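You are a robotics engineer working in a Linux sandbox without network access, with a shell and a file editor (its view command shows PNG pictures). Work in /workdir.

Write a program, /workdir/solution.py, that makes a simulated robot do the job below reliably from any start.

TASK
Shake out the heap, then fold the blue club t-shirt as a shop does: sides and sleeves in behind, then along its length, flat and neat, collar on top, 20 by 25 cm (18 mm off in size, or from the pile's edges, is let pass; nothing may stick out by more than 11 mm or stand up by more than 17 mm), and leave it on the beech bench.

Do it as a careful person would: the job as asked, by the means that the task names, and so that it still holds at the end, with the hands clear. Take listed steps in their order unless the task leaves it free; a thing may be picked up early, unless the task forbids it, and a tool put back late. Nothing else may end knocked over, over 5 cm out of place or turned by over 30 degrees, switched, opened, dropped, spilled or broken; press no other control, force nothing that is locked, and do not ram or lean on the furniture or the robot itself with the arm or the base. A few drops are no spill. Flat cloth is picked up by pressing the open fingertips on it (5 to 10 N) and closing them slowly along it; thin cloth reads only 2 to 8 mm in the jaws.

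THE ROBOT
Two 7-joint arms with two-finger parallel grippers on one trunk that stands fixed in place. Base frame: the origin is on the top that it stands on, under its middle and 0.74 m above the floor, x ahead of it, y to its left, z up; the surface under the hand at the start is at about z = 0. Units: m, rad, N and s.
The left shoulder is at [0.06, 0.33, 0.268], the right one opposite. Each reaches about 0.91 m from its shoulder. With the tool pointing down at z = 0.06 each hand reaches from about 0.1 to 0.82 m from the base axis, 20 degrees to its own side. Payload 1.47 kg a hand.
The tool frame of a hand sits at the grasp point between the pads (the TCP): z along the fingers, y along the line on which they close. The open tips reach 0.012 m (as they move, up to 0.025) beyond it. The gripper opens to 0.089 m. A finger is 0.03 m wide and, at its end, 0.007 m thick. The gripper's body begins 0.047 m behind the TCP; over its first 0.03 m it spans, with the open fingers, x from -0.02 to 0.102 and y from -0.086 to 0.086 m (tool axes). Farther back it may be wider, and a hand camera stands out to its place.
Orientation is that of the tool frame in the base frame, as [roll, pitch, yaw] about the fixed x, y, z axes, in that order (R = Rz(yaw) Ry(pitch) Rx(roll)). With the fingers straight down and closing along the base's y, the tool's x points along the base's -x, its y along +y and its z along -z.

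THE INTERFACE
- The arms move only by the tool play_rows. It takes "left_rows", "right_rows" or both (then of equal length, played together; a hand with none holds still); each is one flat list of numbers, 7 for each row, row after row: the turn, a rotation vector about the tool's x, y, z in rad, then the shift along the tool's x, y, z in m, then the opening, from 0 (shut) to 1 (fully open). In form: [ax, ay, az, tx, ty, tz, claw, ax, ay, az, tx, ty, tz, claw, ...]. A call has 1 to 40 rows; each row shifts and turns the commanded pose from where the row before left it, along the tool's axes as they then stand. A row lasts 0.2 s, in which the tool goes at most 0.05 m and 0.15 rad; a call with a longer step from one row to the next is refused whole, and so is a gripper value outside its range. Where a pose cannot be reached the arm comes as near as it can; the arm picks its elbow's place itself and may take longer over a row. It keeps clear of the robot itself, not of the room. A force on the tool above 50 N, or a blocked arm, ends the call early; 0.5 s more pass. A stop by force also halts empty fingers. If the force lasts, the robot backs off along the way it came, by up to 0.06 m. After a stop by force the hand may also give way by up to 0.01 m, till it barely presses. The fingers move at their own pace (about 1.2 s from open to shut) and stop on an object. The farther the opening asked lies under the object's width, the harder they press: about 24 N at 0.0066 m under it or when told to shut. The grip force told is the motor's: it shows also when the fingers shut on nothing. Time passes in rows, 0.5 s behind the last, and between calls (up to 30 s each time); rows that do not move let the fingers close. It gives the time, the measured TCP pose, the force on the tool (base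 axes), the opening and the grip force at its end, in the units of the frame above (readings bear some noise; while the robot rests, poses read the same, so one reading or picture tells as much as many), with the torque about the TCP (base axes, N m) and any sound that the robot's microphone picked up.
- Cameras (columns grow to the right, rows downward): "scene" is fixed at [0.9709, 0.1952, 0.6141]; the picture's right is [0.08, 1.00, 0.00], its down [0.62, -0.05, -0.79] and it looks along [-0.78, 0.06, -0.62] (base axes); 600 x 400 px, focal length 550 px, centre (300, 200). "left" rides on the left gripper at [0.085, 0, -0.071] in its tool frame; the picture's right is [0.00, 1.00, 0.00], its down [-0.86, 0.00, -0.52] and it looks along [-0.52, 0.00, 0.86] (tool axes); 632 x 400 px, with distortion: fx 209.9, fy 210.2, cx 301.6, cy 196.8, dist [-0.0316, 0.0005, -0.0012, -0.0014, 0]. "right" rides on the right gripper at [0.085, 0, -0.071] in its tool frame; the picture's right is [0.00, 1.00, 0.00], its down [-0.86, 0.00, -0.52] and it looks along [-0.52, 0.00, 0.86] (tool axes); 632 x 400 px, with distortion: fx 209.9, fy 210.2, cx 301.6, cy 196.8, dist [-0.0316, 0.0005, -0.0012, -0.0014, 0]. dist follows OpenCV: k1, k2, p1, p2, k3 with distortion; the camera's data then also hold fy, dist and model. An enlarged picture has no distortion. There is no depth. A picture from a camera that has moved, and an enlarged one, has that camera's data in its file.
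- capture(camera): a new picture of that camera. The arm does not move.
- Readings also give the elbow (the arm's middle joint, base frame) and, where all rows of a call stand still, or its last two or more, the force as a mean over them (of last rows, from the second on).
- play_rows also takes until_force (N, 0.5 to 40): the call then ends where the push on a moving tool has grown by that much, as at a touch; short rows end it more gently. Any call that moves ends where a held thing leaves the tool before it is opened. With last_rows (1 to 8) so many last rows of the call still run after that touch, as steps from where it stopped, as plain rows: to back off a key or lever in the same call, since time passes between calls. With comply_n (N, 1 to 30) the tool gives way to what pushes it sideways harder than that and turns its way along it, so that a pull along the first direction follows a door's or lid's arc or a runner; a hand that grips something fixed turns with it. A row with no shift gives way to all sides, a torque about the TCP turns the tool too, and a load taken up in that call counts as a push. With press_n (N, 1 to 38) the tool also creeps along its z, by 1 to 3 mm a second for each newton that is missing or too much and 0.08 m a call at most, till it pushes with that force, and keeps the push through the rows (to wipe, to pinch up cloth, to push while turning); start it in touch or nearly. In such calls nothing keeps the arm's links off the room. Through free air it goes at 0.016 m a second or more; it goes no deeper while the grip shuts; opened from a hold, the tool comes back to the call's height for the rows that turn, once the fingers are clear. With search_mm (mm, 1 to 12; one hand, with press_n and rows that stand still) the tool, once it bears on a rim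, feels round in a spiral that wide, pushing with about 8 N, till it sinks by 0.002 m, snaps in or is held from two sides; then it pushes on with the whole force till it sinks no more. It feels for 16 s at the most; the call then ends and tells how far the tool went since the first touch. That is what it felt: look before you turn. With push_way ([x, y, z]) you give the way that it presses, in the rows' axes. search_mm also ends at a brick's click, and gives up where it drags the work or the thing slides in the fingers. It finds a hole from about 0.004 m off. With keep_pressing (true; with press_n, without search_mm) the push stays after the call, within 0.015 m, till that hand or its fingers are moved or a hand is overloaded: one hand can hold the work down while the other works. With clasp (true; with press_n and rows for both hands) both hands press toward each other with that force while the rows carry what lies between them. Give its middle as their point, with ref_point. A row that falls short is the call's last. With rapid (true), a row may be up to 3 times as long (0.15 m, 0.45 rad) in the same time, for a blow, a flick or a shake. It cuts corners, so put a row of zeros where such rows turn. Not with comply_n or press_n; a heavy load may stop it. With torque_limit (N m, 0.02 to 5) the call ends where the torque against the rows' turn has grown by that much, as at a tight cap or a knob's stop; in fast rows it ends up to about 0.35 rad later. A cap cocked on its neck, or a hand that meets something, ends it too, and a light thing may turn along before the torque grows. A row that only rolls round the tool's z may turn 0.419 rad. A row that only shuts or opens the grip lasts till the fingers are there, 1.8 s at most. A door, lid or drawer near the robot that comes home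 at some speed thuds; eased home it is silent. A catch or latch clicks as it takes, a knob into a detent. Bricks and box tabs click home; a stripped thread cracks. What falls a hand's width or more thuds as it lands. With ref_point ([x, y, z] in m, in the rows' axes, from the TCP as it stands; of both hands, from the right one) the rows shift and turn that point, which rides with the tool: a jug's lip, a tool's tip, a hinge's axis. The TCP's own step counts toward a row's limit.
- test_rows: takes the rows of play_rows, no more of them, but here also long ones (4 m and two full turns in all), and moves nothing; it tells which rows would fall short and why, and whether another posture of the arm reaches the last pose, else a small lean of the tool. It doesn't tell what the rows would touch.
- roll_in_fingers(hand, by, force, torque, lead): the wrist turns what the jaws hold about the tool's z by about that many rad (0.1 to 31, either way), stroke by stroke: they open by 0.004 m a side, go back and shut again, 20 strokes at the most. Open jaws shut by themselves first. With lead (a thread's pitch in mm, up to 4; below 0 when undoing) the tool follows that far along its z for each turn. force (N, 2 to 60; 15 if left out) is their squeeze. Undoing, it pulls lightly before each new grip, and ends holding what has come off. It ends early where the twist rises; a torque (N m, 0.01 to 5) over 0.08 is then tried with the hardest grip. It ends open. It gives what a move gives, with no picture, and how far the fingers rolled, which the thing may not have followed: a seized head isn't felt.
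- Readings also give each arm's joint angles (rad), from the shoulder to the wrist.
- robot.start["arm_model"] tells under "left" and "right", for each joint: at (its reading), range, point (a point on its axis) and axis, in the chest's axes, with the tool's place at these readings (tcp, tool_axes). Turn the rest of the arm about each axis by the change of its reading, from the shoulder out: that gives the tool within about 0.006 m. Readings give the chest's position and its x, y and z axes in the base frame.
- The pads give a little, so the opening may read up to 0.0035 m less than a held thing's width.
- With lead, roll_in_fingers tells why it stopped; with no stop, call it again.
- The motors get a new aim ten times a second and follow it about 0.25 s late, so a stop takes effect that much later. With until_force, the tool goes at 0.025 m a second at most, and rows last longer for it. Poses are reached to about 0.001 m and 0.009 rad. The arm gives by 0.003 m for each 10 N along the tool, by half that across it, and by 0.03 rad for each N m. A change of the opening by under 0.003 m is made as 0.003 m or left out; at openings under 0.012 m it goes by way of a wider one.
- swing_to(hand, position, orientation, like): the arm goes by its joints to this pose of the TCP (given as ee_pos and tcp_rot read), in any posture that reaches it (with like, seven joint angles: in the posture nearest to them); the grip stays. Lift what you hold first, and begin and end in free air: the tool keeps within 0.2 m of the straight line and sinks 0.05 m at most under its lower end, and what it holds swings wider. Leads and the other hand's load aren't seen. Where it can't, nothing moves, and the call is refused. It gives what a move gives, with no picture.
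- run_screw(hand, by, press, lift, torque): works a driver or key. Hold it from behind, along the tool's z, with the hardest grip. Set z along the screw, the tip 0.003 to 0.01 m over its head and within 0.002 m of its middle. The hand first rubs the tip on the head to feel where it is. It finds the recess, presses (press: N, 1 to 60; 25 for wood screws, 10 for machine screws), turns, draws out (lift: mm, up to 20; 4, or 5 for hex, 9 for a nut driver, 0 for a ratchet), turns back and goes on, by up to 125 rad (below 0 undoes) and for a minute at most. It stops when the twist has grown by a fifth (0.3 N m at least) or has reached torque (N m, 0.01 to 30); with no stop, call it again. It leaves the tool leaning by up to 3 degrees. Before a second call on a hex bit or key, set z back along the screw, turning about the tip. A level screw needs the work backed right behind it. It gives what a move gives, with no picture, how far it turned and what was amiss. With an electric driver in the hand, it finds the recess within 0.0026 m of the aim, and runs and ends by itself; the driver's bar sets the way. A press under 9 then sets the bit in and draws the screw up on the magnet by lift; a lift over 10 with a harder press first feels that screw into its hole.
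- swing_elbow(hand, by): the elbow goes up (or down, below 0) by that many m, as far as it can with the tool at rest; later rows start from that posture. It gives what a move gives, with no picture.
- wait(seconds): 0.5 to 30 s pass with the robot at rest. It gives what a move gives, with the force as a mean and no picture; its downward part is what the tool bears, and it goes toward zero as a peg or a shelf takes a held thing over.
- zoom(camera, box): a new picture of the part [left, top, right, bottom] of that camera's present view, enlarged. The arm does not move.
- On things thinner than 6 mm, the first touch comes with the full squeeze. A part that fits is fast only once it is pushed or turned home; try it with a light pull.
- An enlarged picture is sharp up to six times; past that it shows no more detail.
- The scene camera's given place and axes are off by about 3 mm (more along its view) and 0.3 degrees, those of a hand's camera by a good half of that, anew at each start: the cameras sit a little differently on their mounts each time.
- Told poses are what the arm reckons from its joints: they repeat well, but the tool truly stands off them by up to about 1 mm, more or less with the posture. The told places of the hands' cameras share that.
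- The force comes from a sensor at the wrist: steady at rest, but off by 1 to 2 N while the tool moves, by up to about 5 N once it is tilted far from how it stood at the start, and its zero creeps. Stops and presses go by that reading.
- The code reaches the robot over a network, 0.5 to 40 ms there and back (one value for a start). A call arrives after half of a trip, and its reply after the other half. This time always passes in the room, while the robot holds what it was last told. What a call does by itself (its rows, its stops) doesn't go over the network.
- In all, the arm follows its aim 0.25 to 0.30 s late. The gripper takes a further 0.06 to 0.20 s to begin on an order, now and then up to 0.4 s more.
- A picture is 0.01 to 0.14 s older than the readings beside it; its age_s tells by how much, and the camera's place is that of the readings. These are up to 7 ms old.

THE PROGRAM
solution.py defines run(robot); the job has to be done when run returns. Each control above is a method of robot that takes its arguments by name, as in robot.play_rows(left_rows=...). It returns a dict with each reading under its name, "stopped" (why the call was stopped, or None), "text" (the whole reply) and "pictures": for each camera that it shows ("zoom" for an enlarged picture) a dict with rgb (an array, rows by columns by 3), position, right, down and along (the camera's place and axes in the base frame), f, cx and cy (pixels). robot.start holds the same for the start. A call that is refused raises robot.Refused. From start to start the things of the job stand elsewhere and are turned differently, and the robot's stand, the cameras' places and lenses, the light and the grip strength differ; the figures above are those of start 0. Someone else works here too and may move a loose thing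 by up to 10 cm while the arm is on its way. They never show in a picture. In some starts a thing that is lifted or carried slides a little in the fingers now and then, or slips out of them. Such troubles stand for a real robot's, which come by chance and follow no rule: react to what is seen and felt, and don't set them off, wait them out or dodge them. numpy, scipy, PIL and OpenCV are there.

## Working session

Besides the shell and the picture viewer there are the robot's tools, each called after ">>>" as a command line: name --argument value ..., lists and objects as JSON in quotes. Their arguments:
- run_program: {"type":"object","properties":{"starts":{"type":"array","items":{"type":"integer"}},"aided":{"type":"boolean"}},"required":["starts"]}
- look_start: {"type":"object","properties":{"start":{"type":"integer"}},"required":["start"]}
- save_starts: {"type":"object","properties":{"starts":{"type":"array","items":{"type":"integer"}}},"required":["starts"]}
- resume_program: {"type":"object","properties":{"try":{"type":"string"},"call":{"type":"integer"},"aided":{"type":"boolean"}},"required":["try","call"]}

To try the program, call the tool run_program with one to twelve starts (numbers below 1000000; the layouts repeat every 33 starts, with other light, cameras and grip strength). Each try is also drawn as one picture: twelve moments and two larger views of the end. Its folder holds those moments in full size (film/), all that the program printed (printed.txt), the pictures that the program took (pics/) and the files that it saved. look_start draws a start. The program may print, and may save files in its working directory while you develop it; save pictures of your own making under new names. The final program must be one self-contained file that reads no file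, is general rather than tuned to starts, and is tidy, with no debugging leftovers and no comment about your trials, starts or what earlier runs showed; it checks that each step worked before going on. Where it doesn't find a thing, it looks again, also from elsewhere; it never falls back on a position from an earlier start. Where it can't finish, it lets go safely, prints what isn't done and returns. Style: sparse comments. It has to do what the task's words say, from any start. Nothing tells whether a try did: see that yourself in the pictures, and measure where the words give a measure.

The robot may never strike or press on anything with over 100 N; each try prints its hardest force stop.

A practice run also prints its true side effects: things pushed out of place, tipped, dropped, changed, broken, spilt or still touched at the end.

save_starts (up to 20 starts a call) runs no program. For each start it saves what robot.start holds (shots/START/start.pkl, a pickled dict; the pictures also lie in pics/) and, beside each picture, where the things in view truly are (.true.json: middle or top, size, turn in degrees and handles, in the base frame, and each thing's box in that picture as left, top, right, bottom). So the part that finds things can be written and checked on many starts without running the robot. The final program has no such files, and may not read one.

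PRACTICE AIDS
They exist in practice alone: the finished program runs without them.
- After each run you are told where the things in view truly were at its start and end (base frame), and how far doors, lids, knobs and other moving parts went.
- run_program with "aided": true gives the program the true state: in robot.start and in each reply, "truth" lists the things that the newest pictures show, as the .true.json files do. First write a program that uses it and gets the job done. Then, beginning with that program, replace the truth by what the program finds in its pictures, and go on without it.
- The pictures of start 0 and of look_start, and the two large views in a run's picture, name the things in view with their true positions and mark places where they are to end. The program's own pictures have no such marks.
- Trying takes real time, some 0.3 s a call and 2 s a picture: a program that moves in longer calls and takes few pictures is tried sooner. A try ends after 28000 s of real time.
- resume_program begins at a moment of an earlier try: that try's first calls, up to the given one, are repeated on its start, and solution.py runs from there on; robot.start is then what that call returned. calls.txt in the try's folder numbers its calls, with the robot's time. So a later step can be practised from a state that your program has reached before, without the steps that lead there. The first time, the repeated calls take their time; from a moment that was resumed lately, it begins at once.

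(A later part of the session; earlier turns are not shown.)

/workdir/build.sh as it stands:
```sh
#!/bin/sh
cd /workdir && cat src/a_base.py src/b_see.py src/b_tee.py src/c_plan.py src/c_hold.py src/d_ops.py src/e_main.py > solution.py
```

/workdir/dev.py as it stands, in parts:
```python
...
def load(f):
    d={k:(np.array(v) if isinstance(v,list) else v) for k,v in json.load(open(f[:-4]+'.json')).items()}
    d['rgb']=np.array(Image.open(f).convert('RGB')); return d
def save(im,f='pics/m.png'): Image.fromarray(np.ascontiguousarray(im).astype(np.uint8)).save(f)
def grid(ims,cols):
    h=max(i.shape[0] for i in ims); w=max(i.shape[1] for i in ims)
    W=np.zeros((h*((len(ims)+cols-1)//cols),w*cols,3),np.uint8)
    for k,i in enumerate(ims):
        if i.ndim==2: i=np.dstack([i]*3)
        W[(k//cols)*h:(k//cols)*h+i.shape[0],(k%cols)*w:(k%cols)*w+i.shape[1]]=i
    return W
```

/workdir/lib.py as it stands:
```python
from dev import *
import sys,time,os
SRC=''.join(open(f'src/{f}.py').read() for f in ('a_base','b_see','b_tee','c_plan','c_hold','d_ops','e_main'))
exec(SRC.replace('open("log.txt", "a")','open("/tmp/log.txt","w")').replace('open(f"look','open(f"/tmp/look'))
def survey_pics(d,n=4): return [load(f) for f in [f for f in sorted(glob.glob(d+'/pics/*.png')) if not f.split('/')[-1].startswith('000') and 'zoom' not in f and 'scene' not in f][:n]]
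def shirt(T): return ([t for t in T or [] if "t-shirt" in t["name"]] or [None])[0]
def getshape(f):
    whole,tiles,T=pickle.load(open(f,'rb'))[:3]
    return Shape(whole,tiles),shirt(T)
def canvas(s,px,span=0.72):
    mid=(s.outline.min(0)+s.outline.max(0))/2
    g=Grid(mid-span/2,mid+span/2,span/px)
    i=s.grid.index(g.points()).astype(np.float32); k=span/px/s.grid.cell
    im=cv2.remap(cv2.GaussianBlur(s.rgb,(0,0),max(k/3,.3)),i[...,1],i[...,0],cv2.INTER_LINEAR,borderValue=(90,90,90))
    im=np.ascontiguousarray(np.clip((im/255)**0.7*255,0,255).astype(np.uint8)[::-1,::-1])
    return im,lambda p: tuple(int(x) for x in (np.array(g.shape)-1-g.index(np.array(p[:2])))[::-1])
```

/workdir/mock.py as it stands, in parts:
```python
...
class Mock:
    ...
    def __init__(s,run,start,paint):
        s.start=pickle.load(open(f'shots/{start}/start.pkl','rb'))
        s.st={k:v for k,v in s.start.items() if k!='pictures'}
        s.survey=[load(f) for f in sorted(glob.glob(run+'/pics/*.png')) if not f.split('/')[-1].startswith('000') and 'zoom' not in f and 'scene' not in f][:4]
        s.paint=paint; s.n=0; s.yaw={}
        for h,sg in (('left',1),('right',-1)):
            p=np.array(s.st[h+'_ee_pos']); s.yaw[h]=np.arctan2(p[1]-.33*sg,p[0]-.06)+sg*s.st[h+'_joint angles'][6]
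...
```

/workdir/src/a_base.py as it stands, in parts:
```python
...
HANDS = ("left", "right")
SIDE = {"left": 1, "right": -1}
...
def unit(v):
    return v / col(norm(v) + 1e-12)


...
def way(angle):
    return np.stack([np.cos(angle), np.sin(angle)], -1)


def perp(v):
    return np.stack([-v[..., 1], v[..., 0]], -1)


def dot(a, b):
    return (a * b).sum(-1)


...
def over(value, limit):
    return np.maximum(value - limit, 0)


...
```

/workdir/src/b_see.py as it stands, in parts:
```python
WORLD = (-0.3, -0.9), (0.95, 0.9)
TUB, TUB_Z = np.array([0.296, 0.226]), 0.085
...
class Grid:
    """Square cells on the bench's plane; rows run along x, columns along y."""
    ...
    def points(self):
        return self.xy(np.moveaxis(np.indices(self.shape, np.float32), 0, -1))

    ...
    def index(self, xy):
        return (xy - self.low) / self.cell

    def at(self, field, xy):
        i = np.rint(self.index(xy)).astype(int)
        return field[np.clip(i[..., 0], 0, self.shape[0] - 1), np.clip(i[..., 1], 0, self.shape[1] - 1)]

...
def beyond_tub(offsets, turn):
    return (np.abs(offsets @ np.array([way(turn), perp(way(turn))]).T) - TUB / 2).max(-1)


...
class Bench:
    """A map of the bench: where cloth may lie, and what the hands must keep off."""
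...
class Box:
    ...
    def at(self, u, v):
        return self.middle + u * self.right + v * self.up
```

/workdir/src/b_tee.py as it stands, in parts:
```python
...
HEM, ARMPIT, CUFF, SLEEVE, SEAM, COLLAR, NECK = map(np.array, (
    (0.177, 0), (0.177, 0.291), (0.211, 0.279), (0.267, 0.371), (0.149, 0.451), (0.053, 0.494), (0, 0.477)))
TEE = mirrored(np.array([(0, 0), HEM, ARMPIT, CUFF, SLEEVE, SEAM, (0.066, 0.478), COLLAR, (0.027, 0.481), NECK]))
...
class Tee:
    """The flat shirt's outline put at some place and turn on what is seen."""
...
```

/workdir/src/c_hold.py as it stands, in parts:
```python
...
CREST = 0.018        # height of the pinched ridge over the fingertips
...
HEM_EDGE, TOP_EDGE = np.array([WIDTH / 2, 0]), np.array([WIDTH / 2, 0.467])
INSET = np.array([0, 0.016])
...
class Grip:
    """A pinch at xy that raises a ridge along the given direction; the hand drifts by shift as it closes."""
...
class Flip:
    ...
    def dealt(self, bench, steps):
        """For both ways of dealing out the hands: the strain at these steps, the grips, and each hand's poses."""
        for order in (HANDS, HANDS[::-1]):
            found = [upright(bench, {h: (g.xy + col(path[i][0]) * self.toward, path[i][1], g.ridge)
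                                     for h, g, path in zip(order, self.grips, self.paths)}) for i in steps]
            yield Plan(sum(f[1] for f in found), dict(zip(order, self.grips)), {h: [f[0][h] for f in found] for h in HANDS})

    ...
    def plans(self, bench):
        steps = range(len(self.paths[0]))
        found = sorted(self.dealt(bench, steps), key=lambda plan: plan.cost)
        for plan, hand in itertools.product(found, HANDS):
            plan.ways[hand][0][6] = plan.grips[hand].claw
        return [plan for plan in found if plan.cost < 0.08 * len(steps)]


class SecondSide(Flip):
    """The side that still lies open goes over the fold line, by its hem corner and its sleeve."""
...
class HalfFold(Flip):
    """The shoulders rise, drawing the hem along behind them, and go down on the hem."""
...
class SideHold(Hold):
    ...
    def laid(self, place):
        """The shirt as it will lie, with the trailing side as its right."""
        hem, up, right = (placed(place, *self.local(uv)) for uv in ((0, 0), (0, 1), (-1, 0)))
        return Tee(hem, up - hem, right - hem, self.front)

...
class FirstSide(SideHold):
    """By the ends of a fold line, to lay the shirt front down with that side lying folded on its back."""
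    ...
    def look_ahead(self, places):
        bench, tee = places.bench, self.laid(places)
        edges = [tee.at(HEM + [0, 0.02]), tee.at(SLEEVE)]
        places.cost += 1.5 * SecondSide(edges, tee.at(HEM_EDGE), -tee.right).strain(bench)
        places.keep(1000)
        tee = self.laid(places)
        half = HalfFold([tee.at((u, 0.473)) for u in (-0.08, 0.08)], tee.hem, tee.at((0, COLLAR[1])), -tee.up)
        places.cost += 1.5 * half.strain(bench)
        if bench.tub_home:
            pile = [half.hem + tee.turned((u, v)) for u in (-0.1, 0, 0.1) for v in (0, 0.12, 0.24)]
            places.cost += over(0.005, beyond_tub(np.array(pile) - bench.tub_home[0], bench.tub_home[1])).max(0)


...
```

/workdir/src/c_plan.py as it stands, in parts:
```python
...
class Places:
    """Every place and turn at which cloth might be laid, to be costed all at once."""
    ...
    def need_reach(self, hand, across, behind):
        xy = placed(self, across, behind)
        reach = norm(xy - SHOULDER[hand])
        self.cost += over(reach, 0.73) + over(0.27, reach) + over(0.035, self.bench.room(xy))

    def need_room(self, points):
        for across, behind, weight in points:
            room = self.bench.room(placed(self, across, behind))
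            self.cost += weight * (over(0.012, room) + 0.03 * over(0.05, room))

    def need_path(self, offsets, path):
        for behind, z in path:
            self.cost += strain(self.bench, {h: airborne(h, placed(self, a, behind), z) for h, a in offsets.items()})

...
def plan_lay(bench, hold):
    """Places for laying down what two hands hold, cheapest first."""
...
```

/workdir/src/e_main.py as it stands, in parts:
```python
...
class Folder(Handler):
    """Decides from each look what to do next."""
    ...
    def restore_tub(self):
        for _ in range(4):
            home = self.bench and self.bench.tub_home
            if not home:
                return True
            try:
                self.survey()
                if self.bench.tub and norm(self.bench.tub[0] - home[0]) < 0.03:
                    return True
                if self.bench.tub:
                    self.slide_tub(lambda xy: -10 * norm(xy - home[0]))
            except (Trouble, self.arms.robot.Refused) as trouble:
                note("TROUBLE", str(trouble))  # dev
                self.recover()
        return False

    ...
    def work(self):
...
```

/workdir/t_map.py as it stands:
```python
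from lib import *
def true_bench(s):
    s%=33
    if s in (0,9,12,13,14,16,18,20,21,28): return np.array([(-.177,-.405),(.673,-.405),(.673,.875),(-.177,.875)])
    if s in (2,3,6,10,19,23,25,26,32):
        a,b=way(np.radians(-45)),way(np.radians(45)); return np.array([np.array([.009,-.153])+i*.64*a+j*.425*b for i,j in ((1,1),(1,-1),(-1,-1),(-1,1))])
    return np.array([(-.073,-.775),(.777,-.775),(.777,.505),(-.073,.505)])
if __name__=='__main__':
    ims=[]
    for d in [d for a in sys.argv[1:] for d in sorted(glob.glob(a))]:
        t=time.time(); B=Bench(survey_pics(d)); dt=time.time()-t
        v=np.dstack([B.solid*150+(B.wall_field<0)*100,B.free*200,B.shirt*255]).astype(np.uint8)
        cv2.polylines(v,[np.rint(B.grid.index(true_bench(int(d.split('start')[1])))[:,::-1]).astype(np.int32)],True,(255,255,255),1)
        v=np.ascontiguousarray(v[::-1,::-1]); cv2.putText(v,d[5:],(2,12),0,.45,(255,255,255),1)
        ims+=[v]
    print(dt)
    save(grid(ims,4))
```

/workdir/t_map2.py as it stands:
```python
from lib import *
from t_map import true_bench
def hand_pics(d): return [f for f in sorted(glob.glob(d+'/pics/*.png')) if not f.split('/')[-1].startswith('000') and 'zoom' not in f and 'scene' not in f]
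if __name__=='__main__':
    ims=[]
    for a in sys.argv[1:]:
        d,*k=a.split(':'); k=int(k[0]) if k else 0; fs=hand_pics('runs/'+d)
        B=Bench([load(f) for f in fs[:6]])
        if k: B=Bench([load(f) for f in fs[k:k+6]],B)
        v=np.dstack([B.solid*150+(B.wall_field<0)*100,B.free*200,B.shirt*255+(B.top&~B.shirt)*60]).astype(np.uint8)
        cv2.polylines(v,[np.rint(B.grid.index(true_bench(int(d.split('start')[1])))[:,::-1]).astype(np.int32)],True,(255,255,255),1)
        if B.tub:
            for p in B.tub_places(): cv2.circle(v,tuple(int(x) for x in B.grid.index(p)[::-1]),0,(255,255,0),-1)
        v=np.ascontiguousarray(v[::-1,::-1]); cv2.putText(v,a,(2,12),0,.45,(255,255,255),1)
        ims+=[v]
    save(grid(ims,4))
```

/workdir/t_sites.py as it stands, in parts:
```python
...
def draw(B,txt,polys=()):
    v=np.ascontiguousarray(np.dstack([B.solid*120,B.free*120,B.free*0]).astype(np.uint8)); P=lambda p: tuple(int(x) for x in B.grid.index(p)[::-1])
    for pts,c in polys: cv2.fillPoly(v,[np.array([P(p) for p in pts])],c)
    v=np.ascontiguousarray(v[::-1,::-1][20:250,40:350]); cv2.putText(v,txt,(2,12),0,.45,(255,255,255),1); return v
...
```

View /workdir/pics/m.png

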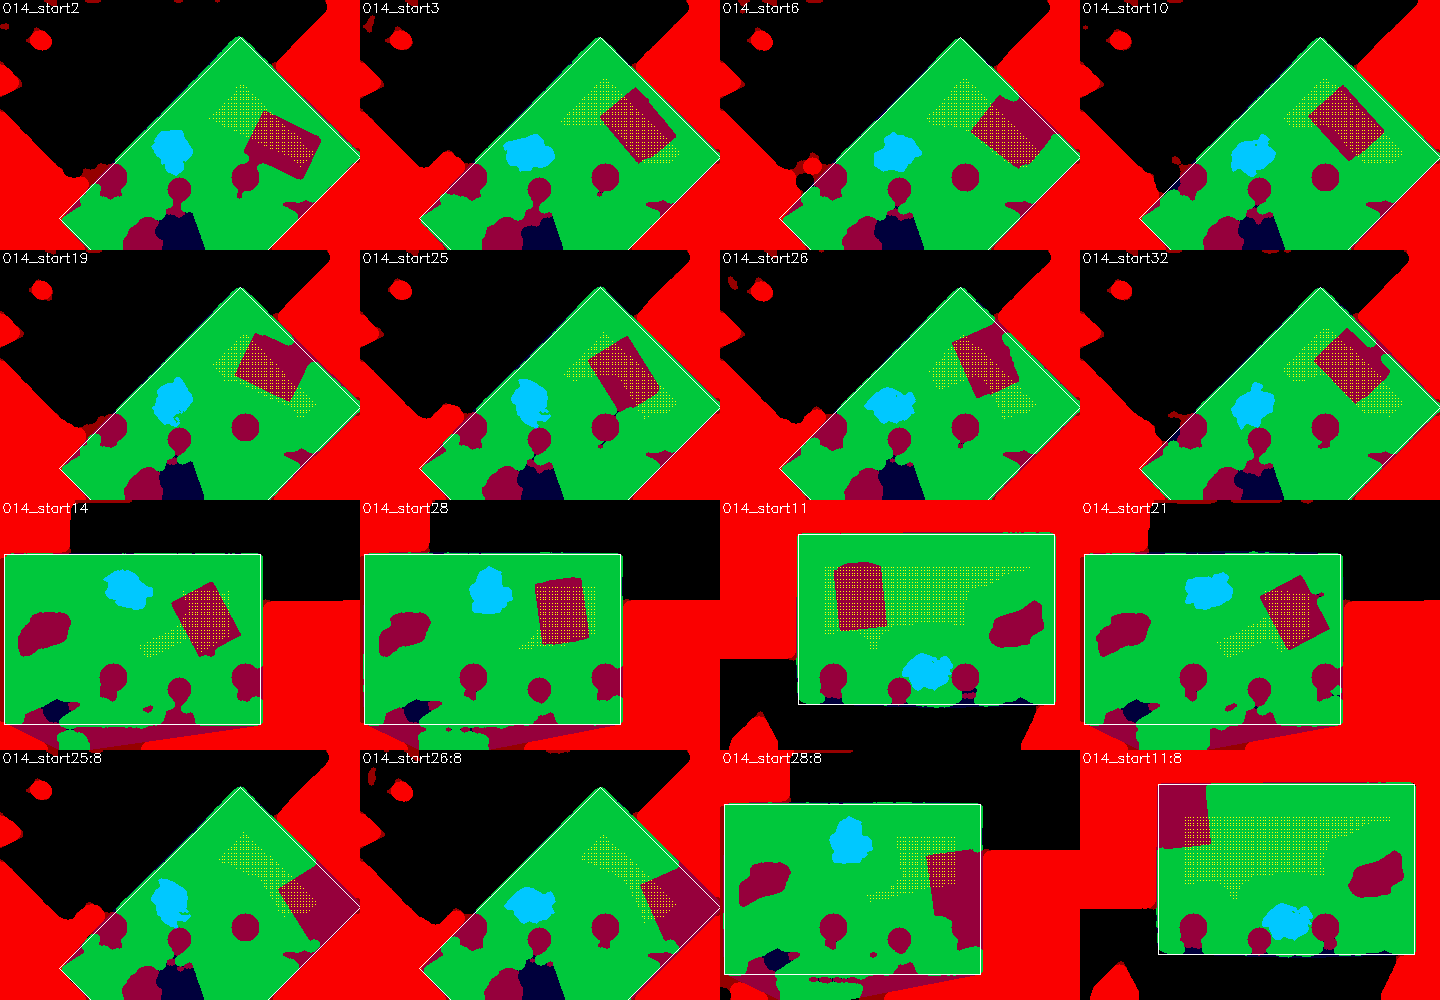

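```bash
cd /workdir && cat > t_brk.py <<'EOF'
from t_sites import *
from t_map2 import hand_pics
def bench6(a):
    d,*k=a.split(':'); k=int(k[0]) if k else 0; c='/tmp/bench6_%s_%d.pkl'%(d,k)
    if os.path.exists(c):
        B=Bench.__new__(Bench); B.__dict__=pickle.load(open(c,'rb')); B.grid=Grid(*WORLD,.005); return B
    fs=hand_pics('runs/'+d); B=Bench([load(f) for f in fs[:6]])
    if k: B.tub_home=B.tub; B=Bench([load(f) for f in fs[k:k+6]],B)
    pickle.dump({k:v for k,v in B.__dict__.items() if k!='grid'},open(c,'wb')); return B
def firsts():
    for hand,s in itertools.product(HANDS,(1,-1)):
        tee=Tee(np.zeros(2),np.array([0,1.0]),np.array([s,0.0]),True)
        ends=[Grip(tee.at(own),tee.up,own=own) for own in (TOP_EDGE-INSET,HEM_EDGE+INSET)]
        yield FirstSide(*ends[::SIDE[hand]],tee)
def breakdown(B,hold,pl):
    P=Places.__new__(Places); P.bench=B; P.middle,P.trail,P.across=(v[None] for v in pl[1:]); out={}
    def take(n,f): P.cost=np.zeros(1); f(); out[n]=round(float(P.cost[0]),3)
    off={h:SIDE[h]*hold.span/2 for h in HANDS}
    take('reach',lambda:[P.need_reach(h,a,0) for h,a in off.items()]); take('room',lambda:P.need_room(hold.cloth))
    for i,q in enumerate(hold.path): take('p%d'%i,lambda:P.need_path(off,[q]))
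    tee=hold.laid(pl)
    S=SecondSide([tee.at(HEM+[0,.02]),tee.at(SLEEVE)],tee.at(HEM_EDGE),-tee.right)
    out['second']=[round(float(min(p.cost for p in S.dealt(B,[i]))),3) for i in S.telling]
    H=HalfFold([tee.at((u,.473)) for u in (-.08,.08)],tee.hem,tee.at((0,COLLAR[1])),-tee.up)
    out['half']=[round(float(min(p.cost for p in H.dealt(B,[i]))),3) for i in H.telling]
    return out
if __name__=='__main__':
    ims=[]
    for a in sys.argv[1:]:
        B=bench6(a.rstrip('n'))
        if a.endswith('n'): B.tub_home=None
        for hold in firsts():
            pl=plan_lay(B,hold)[0]; tee=hold.laid(pl); print(a,hold.site,round(pl.cost,3),breakdown(B,hold,pl))
            polys=[(tee.at(np.c_[np.maximum(TEE[:,0],-.1),TEE[:,1]]),(90,130,255))]
            if B.tub_home: polys=[(B.tub_home[0]+np.array([(1,1),(1,-1),(-1,-1),(-1,1)])*TUB/2@np.array([way(B.tub_home[1]),perp(way(B.tub_home[1]))]),(200,200,0))]+polys
            ims.append(draw(B,'%s %s %.3f'%(a[9:],hold.site,pl.cost),polys))
    save(grid(ims,4))
EOF
python3 t_brk.py 014_start25:8 014_start25:8n 014_start26:8 014_start14
```

```text
014_start25:8 ('left', 1) 0.192 {'reach': 0.0, 'room': 0.0, 'p0': 0.0, 'p1': 0.0, 'p2': 0.011, 'p3': 0.036, 'second': [0.006, 0.0], 'half': [0.025, 0.001, 0.025]}
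014_start25:8 ('left', -1) 0.205 {'reach': 0.0, 'room': 0.018, 'p0': 0.076, 'p1': 0.01, 'p2': 0.0, 'p3': 0.0, 'second': [0.057, 0.0], 'half': [0.0, 0.0, 0.007]}
014_start25:8 ('right', -1) 0.395 {'reach': 0.0, 'room': 0.015, 'p0': 0.085, 'p1': 0.037, 'p2': 0.003, 'p3': 0.004, 'second': [0.08, 0.0], 'half': [0.018, 0.059, 0.005]}
014_start25:8 ('right', 1) 0.293 {'reach': 0.005, 'room': 0.014, 'p0': 0.01, 'p1': 0.019, 'p2': 0.055, 'p3': 0.051, 'second': [0.062, 0.0], 'half': [0.012, 0.0, 0.005]}
014_start25:8n ('left', 1) 0.123 {'reach': 0.0, 'room': 0.0, 'p0': 0.0, 'p1': 0.0, 'p2': 0.0, 'p3': 0.018, 'second': [0.006, 0.0], 'half': [0.021, 0.005, 0.019]}
014_start25:8n ('left', -1) 0.193 {'reach': 0.0, 'room': 0.018, 'p0': 0.082, 'p1': 0.0, 'p2': 0.0, 'p3': 0.0, 'second': [0.051, 0.0], 'half': [0.001, 0.0, 0.007]}
014_start25:8n ('right', -1) 0.393 {'reach': 0.0, 'room': 0.003, 'p0': 0.197, 'p1': 0.054, 'p2': 0.003, 'p3': 0.004, 'second': [0.038, 0.012], 'half': [0.0, 0.025, 0.01]}
014_start25:8n ('right', 1) 0.293 {'reach': 0.005, 'room': 0.014, 'p0': 0.01, 'p1': 0.019, 'p2': 0.055, 'p3': 0.051, 'second': [0.062, 0.0], 'half': [0.012, 0.0, 0.005]}
014_start26:8 ('left', 1) 0.16 {'reach': 0.0, 'room': 0.0, 'p0': 0.0, 'p1': 0.0, 'p2': 0.011, 'p3': 0.036, 'second': [0.006, 0.0], 'half': [0.025, 0.001, 0.025]}
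014_start26:8 ('left', -1) 0.183 {'reach': 0.0, 'room': 0.018, 'p0': 0.07, 'p1': 0.0, 'p2': 0.0, 'p3': 0.0, 'second': [0.051, 0.0], 'half': [0.0, 0.0, 0.007]}
014_start26:8 ('right', -1) 0.392 {'reach': 0.0, 'room': 0.002, 'p0': 0.197, 'p1': 0.054, 'p2': 0.003, 'p3': 0.004, 'second': [0.038, 0.012], 'half': [0.0, 0.025, 0.01]}
014_start26:8 ('right', 1) 0.299 {'reach': 0.005, 'room': 0.02, 'p0': 0.01, 'p1': 0.019, 'p2': 0.055, 'p3': 0.051, 'second': [0.062, 0.0], 'half': [0.012, 0.0, 0.005]}
014_start14 ('left', 1) 0.172 {'reach': 0.005, 'room': 0.02, 'p0': 0.0, 'p1': 0.0, 'p2': 0.037, 'p3': 0.052, 'second': [0.009, 0.0], 'half': [0.014, 0.009, 0.005]}
014_start14 ('left', -1) 0.3 {'reach': 0.0, 'room': 0.038, 'p0': 0.069, 'p1': 0.129, 'p2': 0.0, 'p3': 0.0, 'second': [0.005, 0.002], 'half': [0.0, 0.0, 0.034]}
014_start14 ('right', -1) 0.128 {'reach': 0.0, 'room': 0.011, 'p0': 0.0, 'p1': 0.0, 'p2': 0.0, 'p3': 0.0, 'second': [0.022, 0.009], 'half': [0.033, 0.005, 0.005]}
014_start14 ('right', 1) 0.21 {'reach': 0.0, 'room': 0.022, 'p0': 0.0, 'p1': 0.0, 'p2': 0.033, 'p3': 0.03, 'second': [0.0, 0.0], 'half': [0.052, 0.0, 0.023]}
```

View /workdir/pics/m.png

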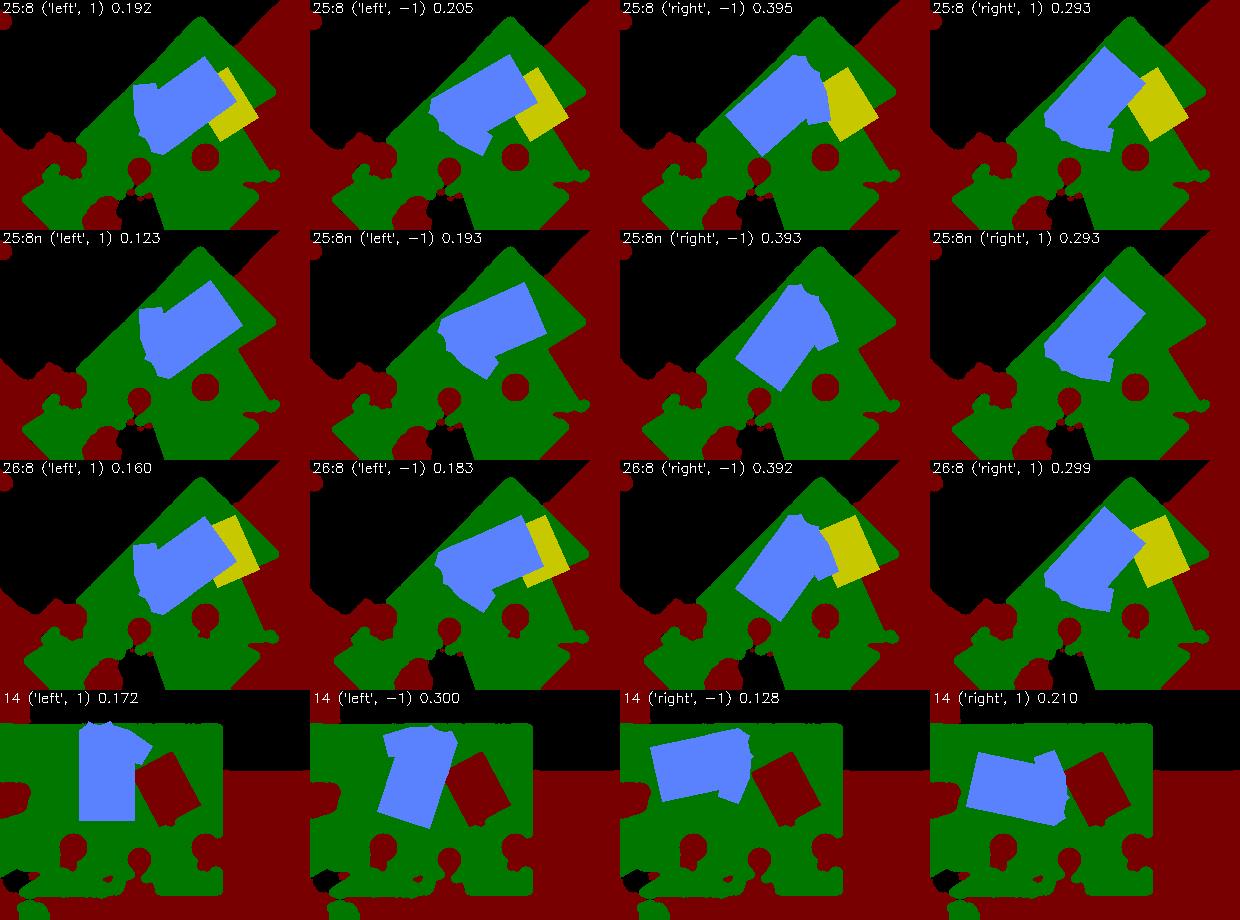

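```bash
cd /workdir && python3 - <<'EOF'
def sub(f,a,b):
    s=open(f).read(); assert s.count(a)==1,(f,a,s.count(a)); open(f,'w').write(s.replace(a,b))
sub('src/c_hold.py','places.cost += over(0.005, beyond_tub(','places.cost += 2 * over(-0.01, beyond_tub(')
sub('src/e_main.py','home[0]) < 0.03:','home[0]) < 0.035:')
sub('mock.py',"s.survey=[load(f) for f in sorted(glob.glob(run+'/pics/*.png')) if not f.split('/')[-1].startswith('000') and 'zoom' not in f and 'scene' not in f][:4]","s.survey=[]")
EOF
cat > t_mock.py <<'EOF'
# follows each operation geometrically, to check the planner and the face logic
from t_brk import *
import lib
from mock import Mock
import random
def poly(r,uv): return r.o+np.asarray(uv)@r.M
def paint(r,xy):
    m=np.zeros((2000,2000,3),np.uint8); m[:]=(200,170,120)
    I=lambda p:((p+1)*1000).astype(np.int32)
    cv2.fillPoly(m,[I(poly(r,r.P))],(40,70,150))
    if r.pr and np.linalg.det(r.M)>0:
        for u in np.arange(-.07,.07,.007): cv2.line(m,I(poly(r,(u,.257))),I(poly(r,(u,.281))),(235,235,240),3)
        for u in (-.028,.028):
            for v in (-.028,.028): cv2.circle(m,I(poly(r,(u,.349+v))),20,(230,140,40),6)
    i=np.clip((xy+1)*1000,0,1999).astype(int)
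    return m[i[...,1],i[...,0]]
def put(r,pl,pr,L,R,behind,inner):
    e=unit(pl-pr); n=perp(e)*np.sign(dot(perp(e),inner-pl))
    r.M=np.array([e,n]).T@np.array([unit(L-R),behind]); r.o=(L+R)/2-(pl+pr)/2@r.M
def go(a,seed):
    st=int(a.split('start')[1].split(':')[0]); lib.RNG=np.random.default_rng(seed); lib.AGAIN=False
    rng=random.Random(seed); r=Mock(None,st,paint); f=Folder(r); B=f.bench=bench6(a); f.slides=9; f.spot=B.grid.points()[B.shirt].mean(0); B.tub_moved=lambda p:False
    r.P=np.array([way(a)*(.08+.03*(k%2)) for k,a in enumerate(np.arange(0,6.28,.628)+rng.random())]); r.M=np.eye(2); r.o=f.spot; r.pr=False
    frames=[]
    def frame(txt,pts):
        v=np.ascontiguousarray(np.dstack([B.solid*120,B.free*120,B.free*0]).astype(np.uint8)); P=lambda p: tuple(int(x) for x in B.grid.index(p)[::-1])
        cv2.fillPoly(v,[np.array([P(p) for p in poly(r,r.P)])],(90,130,255) if np.linalg.det(r.M)>0 else (40,60,160))
        for k,(p,c) in enumerate(zip(pts,((255,255,255),(255,255,0),(255,255,255),(255,255,0)))): cv2.circle(v,P(p),3,c,-1 if k>1 else 1)
        v=np.ascontiguousarray(v[::-1,::-1][25:205,65:295]); cv2.putText(v,txt,(2,12),0,.45,(255,255,255),1); frames.append(v)
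    lc=f.lay_cone
    def lay_cone(hand,pts):
        lc(hand,pts); b=unit(pts[3][:2]-pts[-1][:2]); r.M=np.array([-perp(b),b]); r.o=pts[-1][:2]; r.P=np.array([(0,-.02),(.06,.25),(.06,.4),(0,.5),(-.06,.4),(-.06,.25)]); r.pr=False; frame(f'{st} cone {hand}',[pts[0][:2]])
    f.lay_cone=lay_cone; c=f.carry; fl=f.flip
    def carry(hold,place):
        if not c(hold,place): return False
        L,R=f.held; behind=place.trail; G=hold.grips
        own=[(g.xy-r.o)@np.linalg.inv(r.M) for g in G.values()]
        if hold.kind=='blind':
            s=rng.choice((1,-1)); ends=[HEM*[s,1]+[-.01*s,.02],SLEEVE*[-s,1]+[.03*s,-.01]]; rng.shuffle(ends)
            put(r,*ends,L,R,behind,SLEEVE*[s,1]); r.P=np.array([HEM,ARMPIT,CUFF,SLEEVE,SEAM,(.066,.478),COLLAR,NECK,COLLAR*[-1,1],(-.066,.478),SEAM*[-1,1],SLEEVE*[-1,1]])*[s,1]; r.pr=True
        else:
            put(r,*own,L-CREST*behind,R-CREST*behind,behind,np.array([0,.25])); s=np.sign(own[0][0]); r.s=s
            r.P=np.c_[s*np.minimum(s*TEE[:,0],max(abs(own[0][0]),abs(own[1][0]))),TEE[:,1]]
        frame(f'{hold.kind} {getattr(hold,"sort","")} {place[0]:.2f}'.replace("'",''),[G['left'].xy,G['right'].xy,L,R]); return True
    def flip(fold,plan):
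        if not fl(fold,plan): return False
        if fold.kind=='second': r.P=np.c_[np.clip(TEE[:,0],-.1,.1),TEE[:,1]]
        else:
            r.M=r.M*[[1],[-1]]; r.o=fold.hem-np.array([0,.494])@r.M; r.P=np.array([(-.1,.247),(.1,.247),(.1,.494),(-.1,.494)])
        frame(f'{fold.kind} {plan.cost:.2f}',[plan.ways[h][i][:2] for i in (0,-1) for h in HANDS]); return True
    f.carry=carry; f.flip=flip; lib.MOST_MOVES=10
    t=time.time(); ok=f.work(); print(a,seed,ok,f.done[1:],round(r.st['clock']),round(time.time()-t),flush=True)
    return (frames+[frames[0]*0]*8)[:8]
ims=[]
for a in sys.argv[1:]:
    a,seed=a.split('/'); ims+=go('014_start'+a,int(seed))
save(grid(ims,8))
EOF
python3 t_mock.py 25:8/1 26:8/2 21/1 28:8/3 11/1 11:8/4 2>&1 | tail -20; grep -c TROUBLE /tmp/log.txt
```

```text
Traceback (most recent call last):
  File "/workdir/t_mock.py", line 56, in <module>
    a,seed=a.split('/'); ims+=go('014_start'+a,int(seed))
                              ~~^^^^^^^^^^^^^^^^^^^^^^^^^
  File "/workdir/t_mock.py", line 52, in go
    t=time.time(); ok=f.work(); print(a,seed,ok,f.done[1:],round(r.st['clock']),round(time.time()-t),flush=True)
                      ~~~~~~^^
  File "<string>", line 1536, in work
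  File "<string>", line 1526, in side_views
  File "<string>", line 225, in zoom
  File "/workdir/mock.py", line 55, in zoom
    c=s.cam(camera); k=min(632/(box[2]-box[0]),400/(box[3]-box[1]))
  File "/workdir/mock.py", line 42, in cam
    p,R=s.fr(h)
        ~~~~^^^
  File "/workdir/mock.py", line 15, in fr
    def fr(s,h): return np.array(s.st[h+'_ee_pos']),Ro.from_euler('xyz',s.st[h+'_tcp_rot']).as_matrix()
                                 ~~~~^^^^^^^^^^^^^
KeyError: 'scene_ee_pos'
0
```

```bash
cd /workdir && sed -i 's/f.carry=carry; f.flip=flip;/f.carry=carry; f.flip=flip; f.side_views=lambda:0;/' t_mock.py && python3 t_mock.py 25:8/1 26:8/2 21/1 28:8/3 11/1 11:8/4 2>&1 | tail -20; grep -c TROUBLE /tmp/log.txt
```

```text
Traceback (most recent call last):
  File "/workdir/t_mock.py", line 56, in <module>
    a,seed=a.split('/'); ims+=go('014_start'+a,int(seed))
                              ~~^^^^^^^^^^^^^^^^^^^^^^^^^
  File "/workdir/t_mock.py", line 52, in go
    t=time.time(); ok=f.work(); print(a,seed,ok,f.done[1:],round(r.st['clock']),round(time.time()-t),flush=True)
                      ~~~~~~^^
  File "<string>", line 1542, in work
  File "<string>", line 1503, in act
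  File "<string>", line 867, in plans
ValueError: assignment destination is read-only
0
```

```bash
cd /workdir && sed -i 's/plan.ways\[hand\]\[0\]\[6\] = plan.grips\[hand\].claw/plan.ways[hand][0] = lifted(plan.ways[hand][0], claw=plan.grips[hand].claw)/' src/c_hold.py && python3 t_mock.py 25:8/1 26:8/2 21/1 28:8/3 11/1 11:8/4 2>&1 | tail -20; grep -c TROUBLE /tmp/log.txt
```

```text
014_start25:8 1 True ['cone', 'blind', 'side', 'first', 'second', 'half'] 158 21
014_start26:8 2 True ['cone', 'blind', 'side', 'first', 'second', 'half'] 160 22
014_start21 1 False ['cone', 'blind', 'side', 'first', 'side', 'first', 'side', 'first', 'side', 'first'] 270 36
014_start28:8 3 True ['cone', 'blind', 'side', 'first', 'second', 'half'] 154 19
014_start11 1 True ['cone', 'blind', 'side', 'first', 'second', 'half'] 156 19
014_start11:8 4 True ['cone', 'blind', 'side', 'first', 'second', 'half'] 159 20
0
```

View /workdir/pics/m.png

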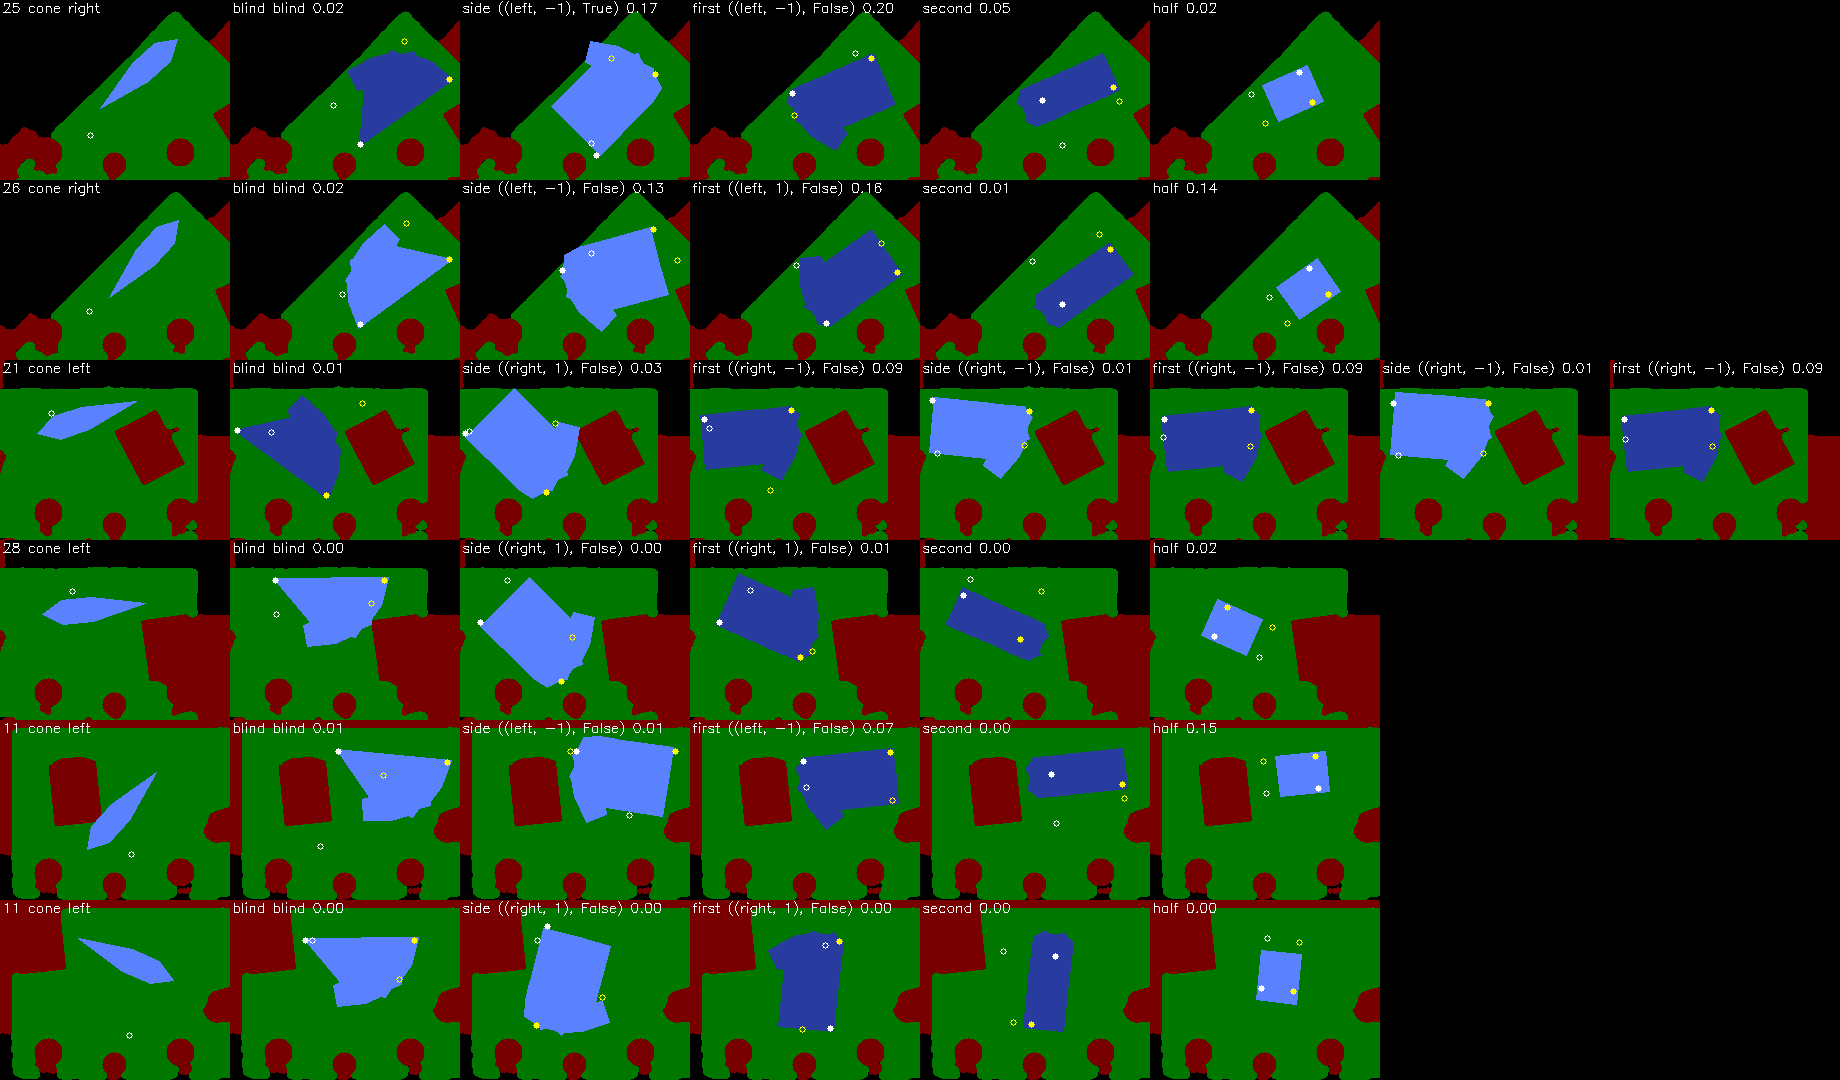

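```bash
cd /workdir && grep -v "swing\| play " /tmp/log.txt | cut -c1-200 | sed -n 1,150p
```

```text
[5] SITES {('left', 1): 0.203, ('left', -1): 0.203, ('right', -1): 0.393, ('right', 1): 0.293}
[5] LOOK 1 5.0 right area 0.026 []
[6]     planned ('cone', 'right') 6.513 0.003
[7]     planned ('cone', 'left') 6.518 0.007
[7]   option ('cone', 'right') 6.513 0.003 [0.146, 0.124] None
[7]   try cone 0.003 [0.295, 0.06] [0.669, -0.743] [0.743, 0.669]
[7] DID cone 24.0 
[8] LOOK 2 29.7 right area 0.04 []
[8]     planned blind 5.3 0.021
[8]   option blind 5.3 0.021 [0.297, 0.057] None [0.615, -0.295] None
[9]   try blind 0.021 [0.265, -0.3] [0.809, 0.588] [-0.588, 0.809]
[9]   taut 0.495 0.475 0.565
[9] DID blind 51.5 
[10] LOOK 3 57.2 right area 0.128 []
[12]   tee 1.324 False 0.0
[13]     planned (('left', -1), True) 4.403 0.168
[13]     planned (('left', -1), False) 5.353 0.135
[13]   option (('left', -1), True) 4.403 0.168 [0.109, -0.085] [0.164, 0.014] [0.535, -0.182] [0.1, 0.451]
[13]   try side 0.168 [0.25, -0.255] [0.588, 0.809] [-0.809, 0.588]
[13]   taut 0.441 0.437 0.511
[13] DID side 78.8 
[15] LOOK 4 84.5 left area 0.17 []
[17]   tee 2.69 True 6.759
[17]   flat side [0.981, 0.981, 0.855]
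[17]   fold line 0.855 [0.996, 0.994]
[17]   flat side [0.987, 0.988, 0.986]
[17]   fold line 0.986 [0.995, 0.996]
[17]   first ('left', 1) 0.0 0.088
[17]   first ('left', -1) 0.0 0.018
[18]   try first 0.202 [0.445, -0.135] [-0.914, -0.407] [-0.407, 0.914]
[19] DID first 110.0 {'nip': 0.03, 'lip': 0.006, 'wipe': 0.04, 'high': 0.008, 'loose': 0.2, 'wipe1': 0.025}
[20] LOOK 5 115.7 left area 0.139 []
[20]   expected 1.286 0.0 False
[20]   flat side [0.987, 0.99, 0.983]
[20] FIRST 0.983 0.0 [-0.1, -0.1] 0.004 [0.265, 0.371]
[20]   try second 0.053 [0.099, -0.138, 0.008, 1.99, -0.0, 0.0, 0.449] [0.321, -0.039, 0.026, 1.99, -0.0, 0.0, 0.0] [0.319, -0.424, 0.008, 1.99, -0.163, 0.365, 0.449] [0.387, -0.394, 0.02, 1.99, -0.08
[20] DID second 129.8 {'nip': 0.04, 'lip': 0.006, 'wipe': 0.04, 'high': 0.008, 'loose': 0.4, 'wipe1': 0.04}
[20] LOOK 6 135.5 right area 0.096 []
[21]   expected 0.476 0.0 False
[21] STRIP [0.2, 0.485] [0.0, 0.0, 0.0, 0.008] 0.987 [[-0.1, 0.1], [-0.1, 0.1], [-0.1, 0.1], [-0.1, 0.1], [-0.1, 0.1]]
[21]   try half 0.024 [0.354, 0.065, 0.008, 0.418, 0.0, 0.0, 0.247] [0.46, -0.173, 0.032, 0.418, -0.366, -0.162, 0.0] [0.208, -0.001, 0.008, 0.418, 0.0, 0.0, 0.247] [0.314, -0.239, 0.032, 0.418, -0.36
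[21]   hem 1.2527628 1.2527628 [-0.08, -0.08, -0.075, -0.068, -0.04]
[21]   hem 1.2527628 1.2527628 [-0.08, -0.08, -0.074, -0.069, -0.041]
[21] DID half 152.7 {'nip': 0.022, 'lip': 0.006, 'wipe': 0.02, 'high': 0.008, 'loose': 0.2, 'wipe1': 0.025}
[21] LOOK 7 158.4 right area 0.049 []
[21] PILE [0.2, 0.246] [0.0, 0.0, 0.0, 0.0] 1.004 295 232
[21] GOOD
[27] SITES {('left', 1): 0.157, ('left', -1): 0.196, ('right', -1): 0.407, ('right', 1): 0.311}
[27] LOOK 1 5.0 right area 0.026 []
[27]     planned ('cone', 'left') 6.506 0.007
[28]     planned ('cone', 'right') 6.508 0.003
[28]   option ('cone', 'right') 6.508 0.003 [0.17, 0.13] None
[28]   try cone 0.003 [0.25, 0.015] [0.743, -0.669] [0.669, 0.743]
[28] DID cone 24.0 
[29] LOOK 2 29.7 right area 0.04 []
[30]     planned blind 5.3 0.017
[30]   option blind 5.3 0.017 [0.254, 0.012] None [0.606, -0.305] None
[30]   try blind 0.017 [0.265, -0.3] [0.809, 0.588] [-0.588, 0.809]
[30]   taut 0.494 0.474 0.564
[30] DID blind 51.5 
[30]   cut off 10
[31] LOOK 3 62.2 left area 0.128 []
[34]   tee 2.503 True 7.881
[34]   flat side [0.051, 0.987, 0.954]
[34]   fold line 0.051 [0.008, 0.996]
[34]   flat side [0.0, 0.0, 0.967]
[34]   fold line 0.0 [0.0, 0.996]
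[34]     planned (('left', -1), False) 5.466 0.135
[35]     planned blind 6.169 0.038
[35]   option (('left', -1), False) 5.466 0.135 [0.46, -0.08] [0.1, 0.451] [0.422, -0.514] [0.164, 0.014]
[35]   try side 0.135 [0.475, -0.165] [-0.914, -0.407] [-0.407, 0.914]
[35]   taut 0.441 0.436 0.511
[35] DID side 84.6 
[36] LOOK 4 90.3 left area 0.17 []
[39]   tee 2.87 True 7.897
[39]   flat side [0.987, 0.984, 0.853]
[39]   fold line 0.853 [0.997, 0.992]
[39]   flat side [0.987, 0.988, 0.988]
[39]   fold line 0.987 [0.998, 0.996]
[39]   first ('left', 1) 0.0 0.02
[40]   try first 0.158 [0.235, -0.285] [0.809, 0.588] [-0.588, 0.809]
[40] DID first 111.2 {'nip': 0.022, 'lip': 0.006, 'wipe': 0.04, 'high': 0, 'loose': 0.2, 'wipe1': 0.04}
[41] LOOK 5 116.9 right area 0.137 []
[41]   expected 1.274 0.0 False
[41]   flat side [0.988, 0.988, 0.987]
[41] FIRST 0.987 0.0 [-0.095, -0.096] 0.004 [0.265, 0.371]
[41]   try second 0.006 [0.416, 0.012, 0.008, -0.952, 0.0, -0.0, 0.247] [0.204, -0.14, 0.018, -0.952, 0.0, -0.0, 0.0] [0.551, -0.324, 0.008, -0.952, 0.0, -0.0, 0.247] [0.477, -0.376, 0.012, -0.952, 0.
[41] DID second 131.2 {'nip': 0.022, 'lip': 0.006, 'wipe': 0.04, 'high': 0, 'loose': 0.2, 'wipe1': 0.04}
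[42] LOOK 6 136.9 left area 0.096 []
[42]   expected 0.475 0.0 False
[42] STRIP [0.2, 0.484] [0.0, 0.0, 0.0, 0.008] 0.986 [[-0.1, 0.1], [-0.1, 0.1], [-0.1, 0.1], [-0.1, 0.1], [-0.1, 0.1]]
[42]   try half 0.14 [0.237, -0.021, 0.008, 0.618, -0.326, -0.232, 0.337] [0.382, -0.224, 0.032, 0.618, -0.326, -0.232, 0.0] [0.107, -0.113, 0.008, 0.618, -0.326, -0.232, 0.337] [0.251, -0.316, 0.032,
[42]   hem 1.2527628 1.2527628 [-0.08, -0.08, -0.08, -0.072, -0.039]
[42]   hem 0.0 0.0 [-0.08, -0.08, -0.08, 0.06, 0.06]
[42] DID half 154.3 {'nip': 0.03, 'lip': 0.006, 'wipe': 0.04, 'high': 0.008, 'loose': 0.4, 'wipe1': 0.025}
[43] LOOK 7 160.0 right area 0.05 []
[43] PILE [0.2, 0.247] [0.0, 0.0, 0.0, 0.0] 1.003 286 225
[43] GOOD
[44] TUB 0.4890288 [0.384, -0.176] 28.0
[49] SITES {('left', 1): 0.093, ('left', -1): 0.234, ('right', -1): 0.087, ('right', 1): 0.107}
[49] LOOK 1 5.0 left area 0.026 []
[50]     planned ('cone', 'left') 6.505 0.002
[51]     planned ('cone', 'right') 6.512 0.005
[51]   option ('cone', 'left') 6.505 0.002 [0.556, 0.316] None
[51]   try cone 0.002 [0.61, -0.09] [-0.309, 0.951] [-0.951, -0.309]
[51] DID cone 23.8 
[52] LOOK 2 29.5 left area 0.04 []
[52]     planned blind 5.3 0.006
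[52]   option blind 5.3 0.006 [0.462, 0.365] None [0.609, -0.088] None
[53]   try blind 0.006 [0.31, 0.315] [0.809, -0.588] [0.588, 0.809]
[53]   taut 0.496 0.476 0.566
[53] DID blind 51.7 
[53] LOOK 3 57.4 left area 0.128 []
[56]   tee 1.324 False 0.0
[56]     planned (('right', 1), False) 4.925 0.028
[56]   option (('right', 1), False) 4.925 0.028 [0.466, 0.529] [0.164, 0.014] [0.505, 0.096] [0.1, 0.451]
[57]   try side 0.028 [0.31, 0.345] [0.809, -0.588] [0.588, 0.809]
[57]   taut 0.441 0.435 0.511
[57] DID side 79.4 
[58] LOOK 4 85.1 left area 0.169 []
[61]   tee 2.718 True 7.052
[61]   flat side [0.985, 0.974, 0.852]
[61]   fold line 0.852 [0.996, 0.994]
[61]   flat side [0.986, 0.99, 0.986]
[61]   fold line 0.986 [0.997, 0.996]
[61]   first ('right', -1) 0.0 0.008
[62]   try first 0.087 [0.55, 0.285] [-0.995, -0.105] [-0.105, 0.995]
[62] DID first 106.8 {'nip': 0.03, 'lip': 0.006, 'wipe': 0.04, 'high': 0.008, 'loose': 0.2, 'wipe1': 0.025}
[63] LOOK 5 112.5 left area 0.137 []
[63]   expected 1.273 0.0 False
[63]   flat side [0.987, 0.99, 0.986]
[63] FIRST 0.986 0.0 [-0.094, -0.095] 0.004 [0.267, 0.37]
[63]   try second 0.116 [0.306, 0.478, 0.008, 1.665, 0.038, -0.398, 0.449] [0.368, 0.484, 0.02, 1.665, -0.0, 0.0, 0.0] [0.253, 0.121, 0.008, 1.665, -0.0, 0.0, 0.449] [0.487, 0.144, 0.026, 1.665, -0.0,
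[63]     planned (('right', -1), False) 4.472 0.01
[63]   option (('right', -1), False) 4.472 0.01 [0.356, 0.486] [0.1, 0.016] [0.397, 0.053] [0.1, 0.451]
[64]   try side 0.01 [0.595, 0.27] [-0.995, 0.105] [0.105, 0.995]
[64]   taut 0.435 0.435 0.505
[64] DID side 134.1 
[64] LOOK 6 139.8 left area 0.139 []
[67]   tee 2.453 True 7.755
[67]   flat side [0.99, 0.988, 0.986]
[67]   fold line 0.986 [0.997, 0.996]
[67]   flat side [0.693, 0.0, 0.565]
[67]   fold line 0.0 [0.91, 0.551]
[67]   first ('right', -1) 0.0 0.0
[68]   try first 0.086 [0.55, 0.285] [-0.995, -0.105] [-0.105, 0.995]
[68] DID first 160.9 {'nip': 0.022, 'lip': 0.006, 'wipe': 0.02, 'high': 0.008, 'loose': 0.2, 'wipe1': 0.025}
[69] LOOK 7 166.6 left area 0.139 []
[69]   expected 1.288 0.0 False
[69]   flat side [0.984, 0.989, 0.985]
```

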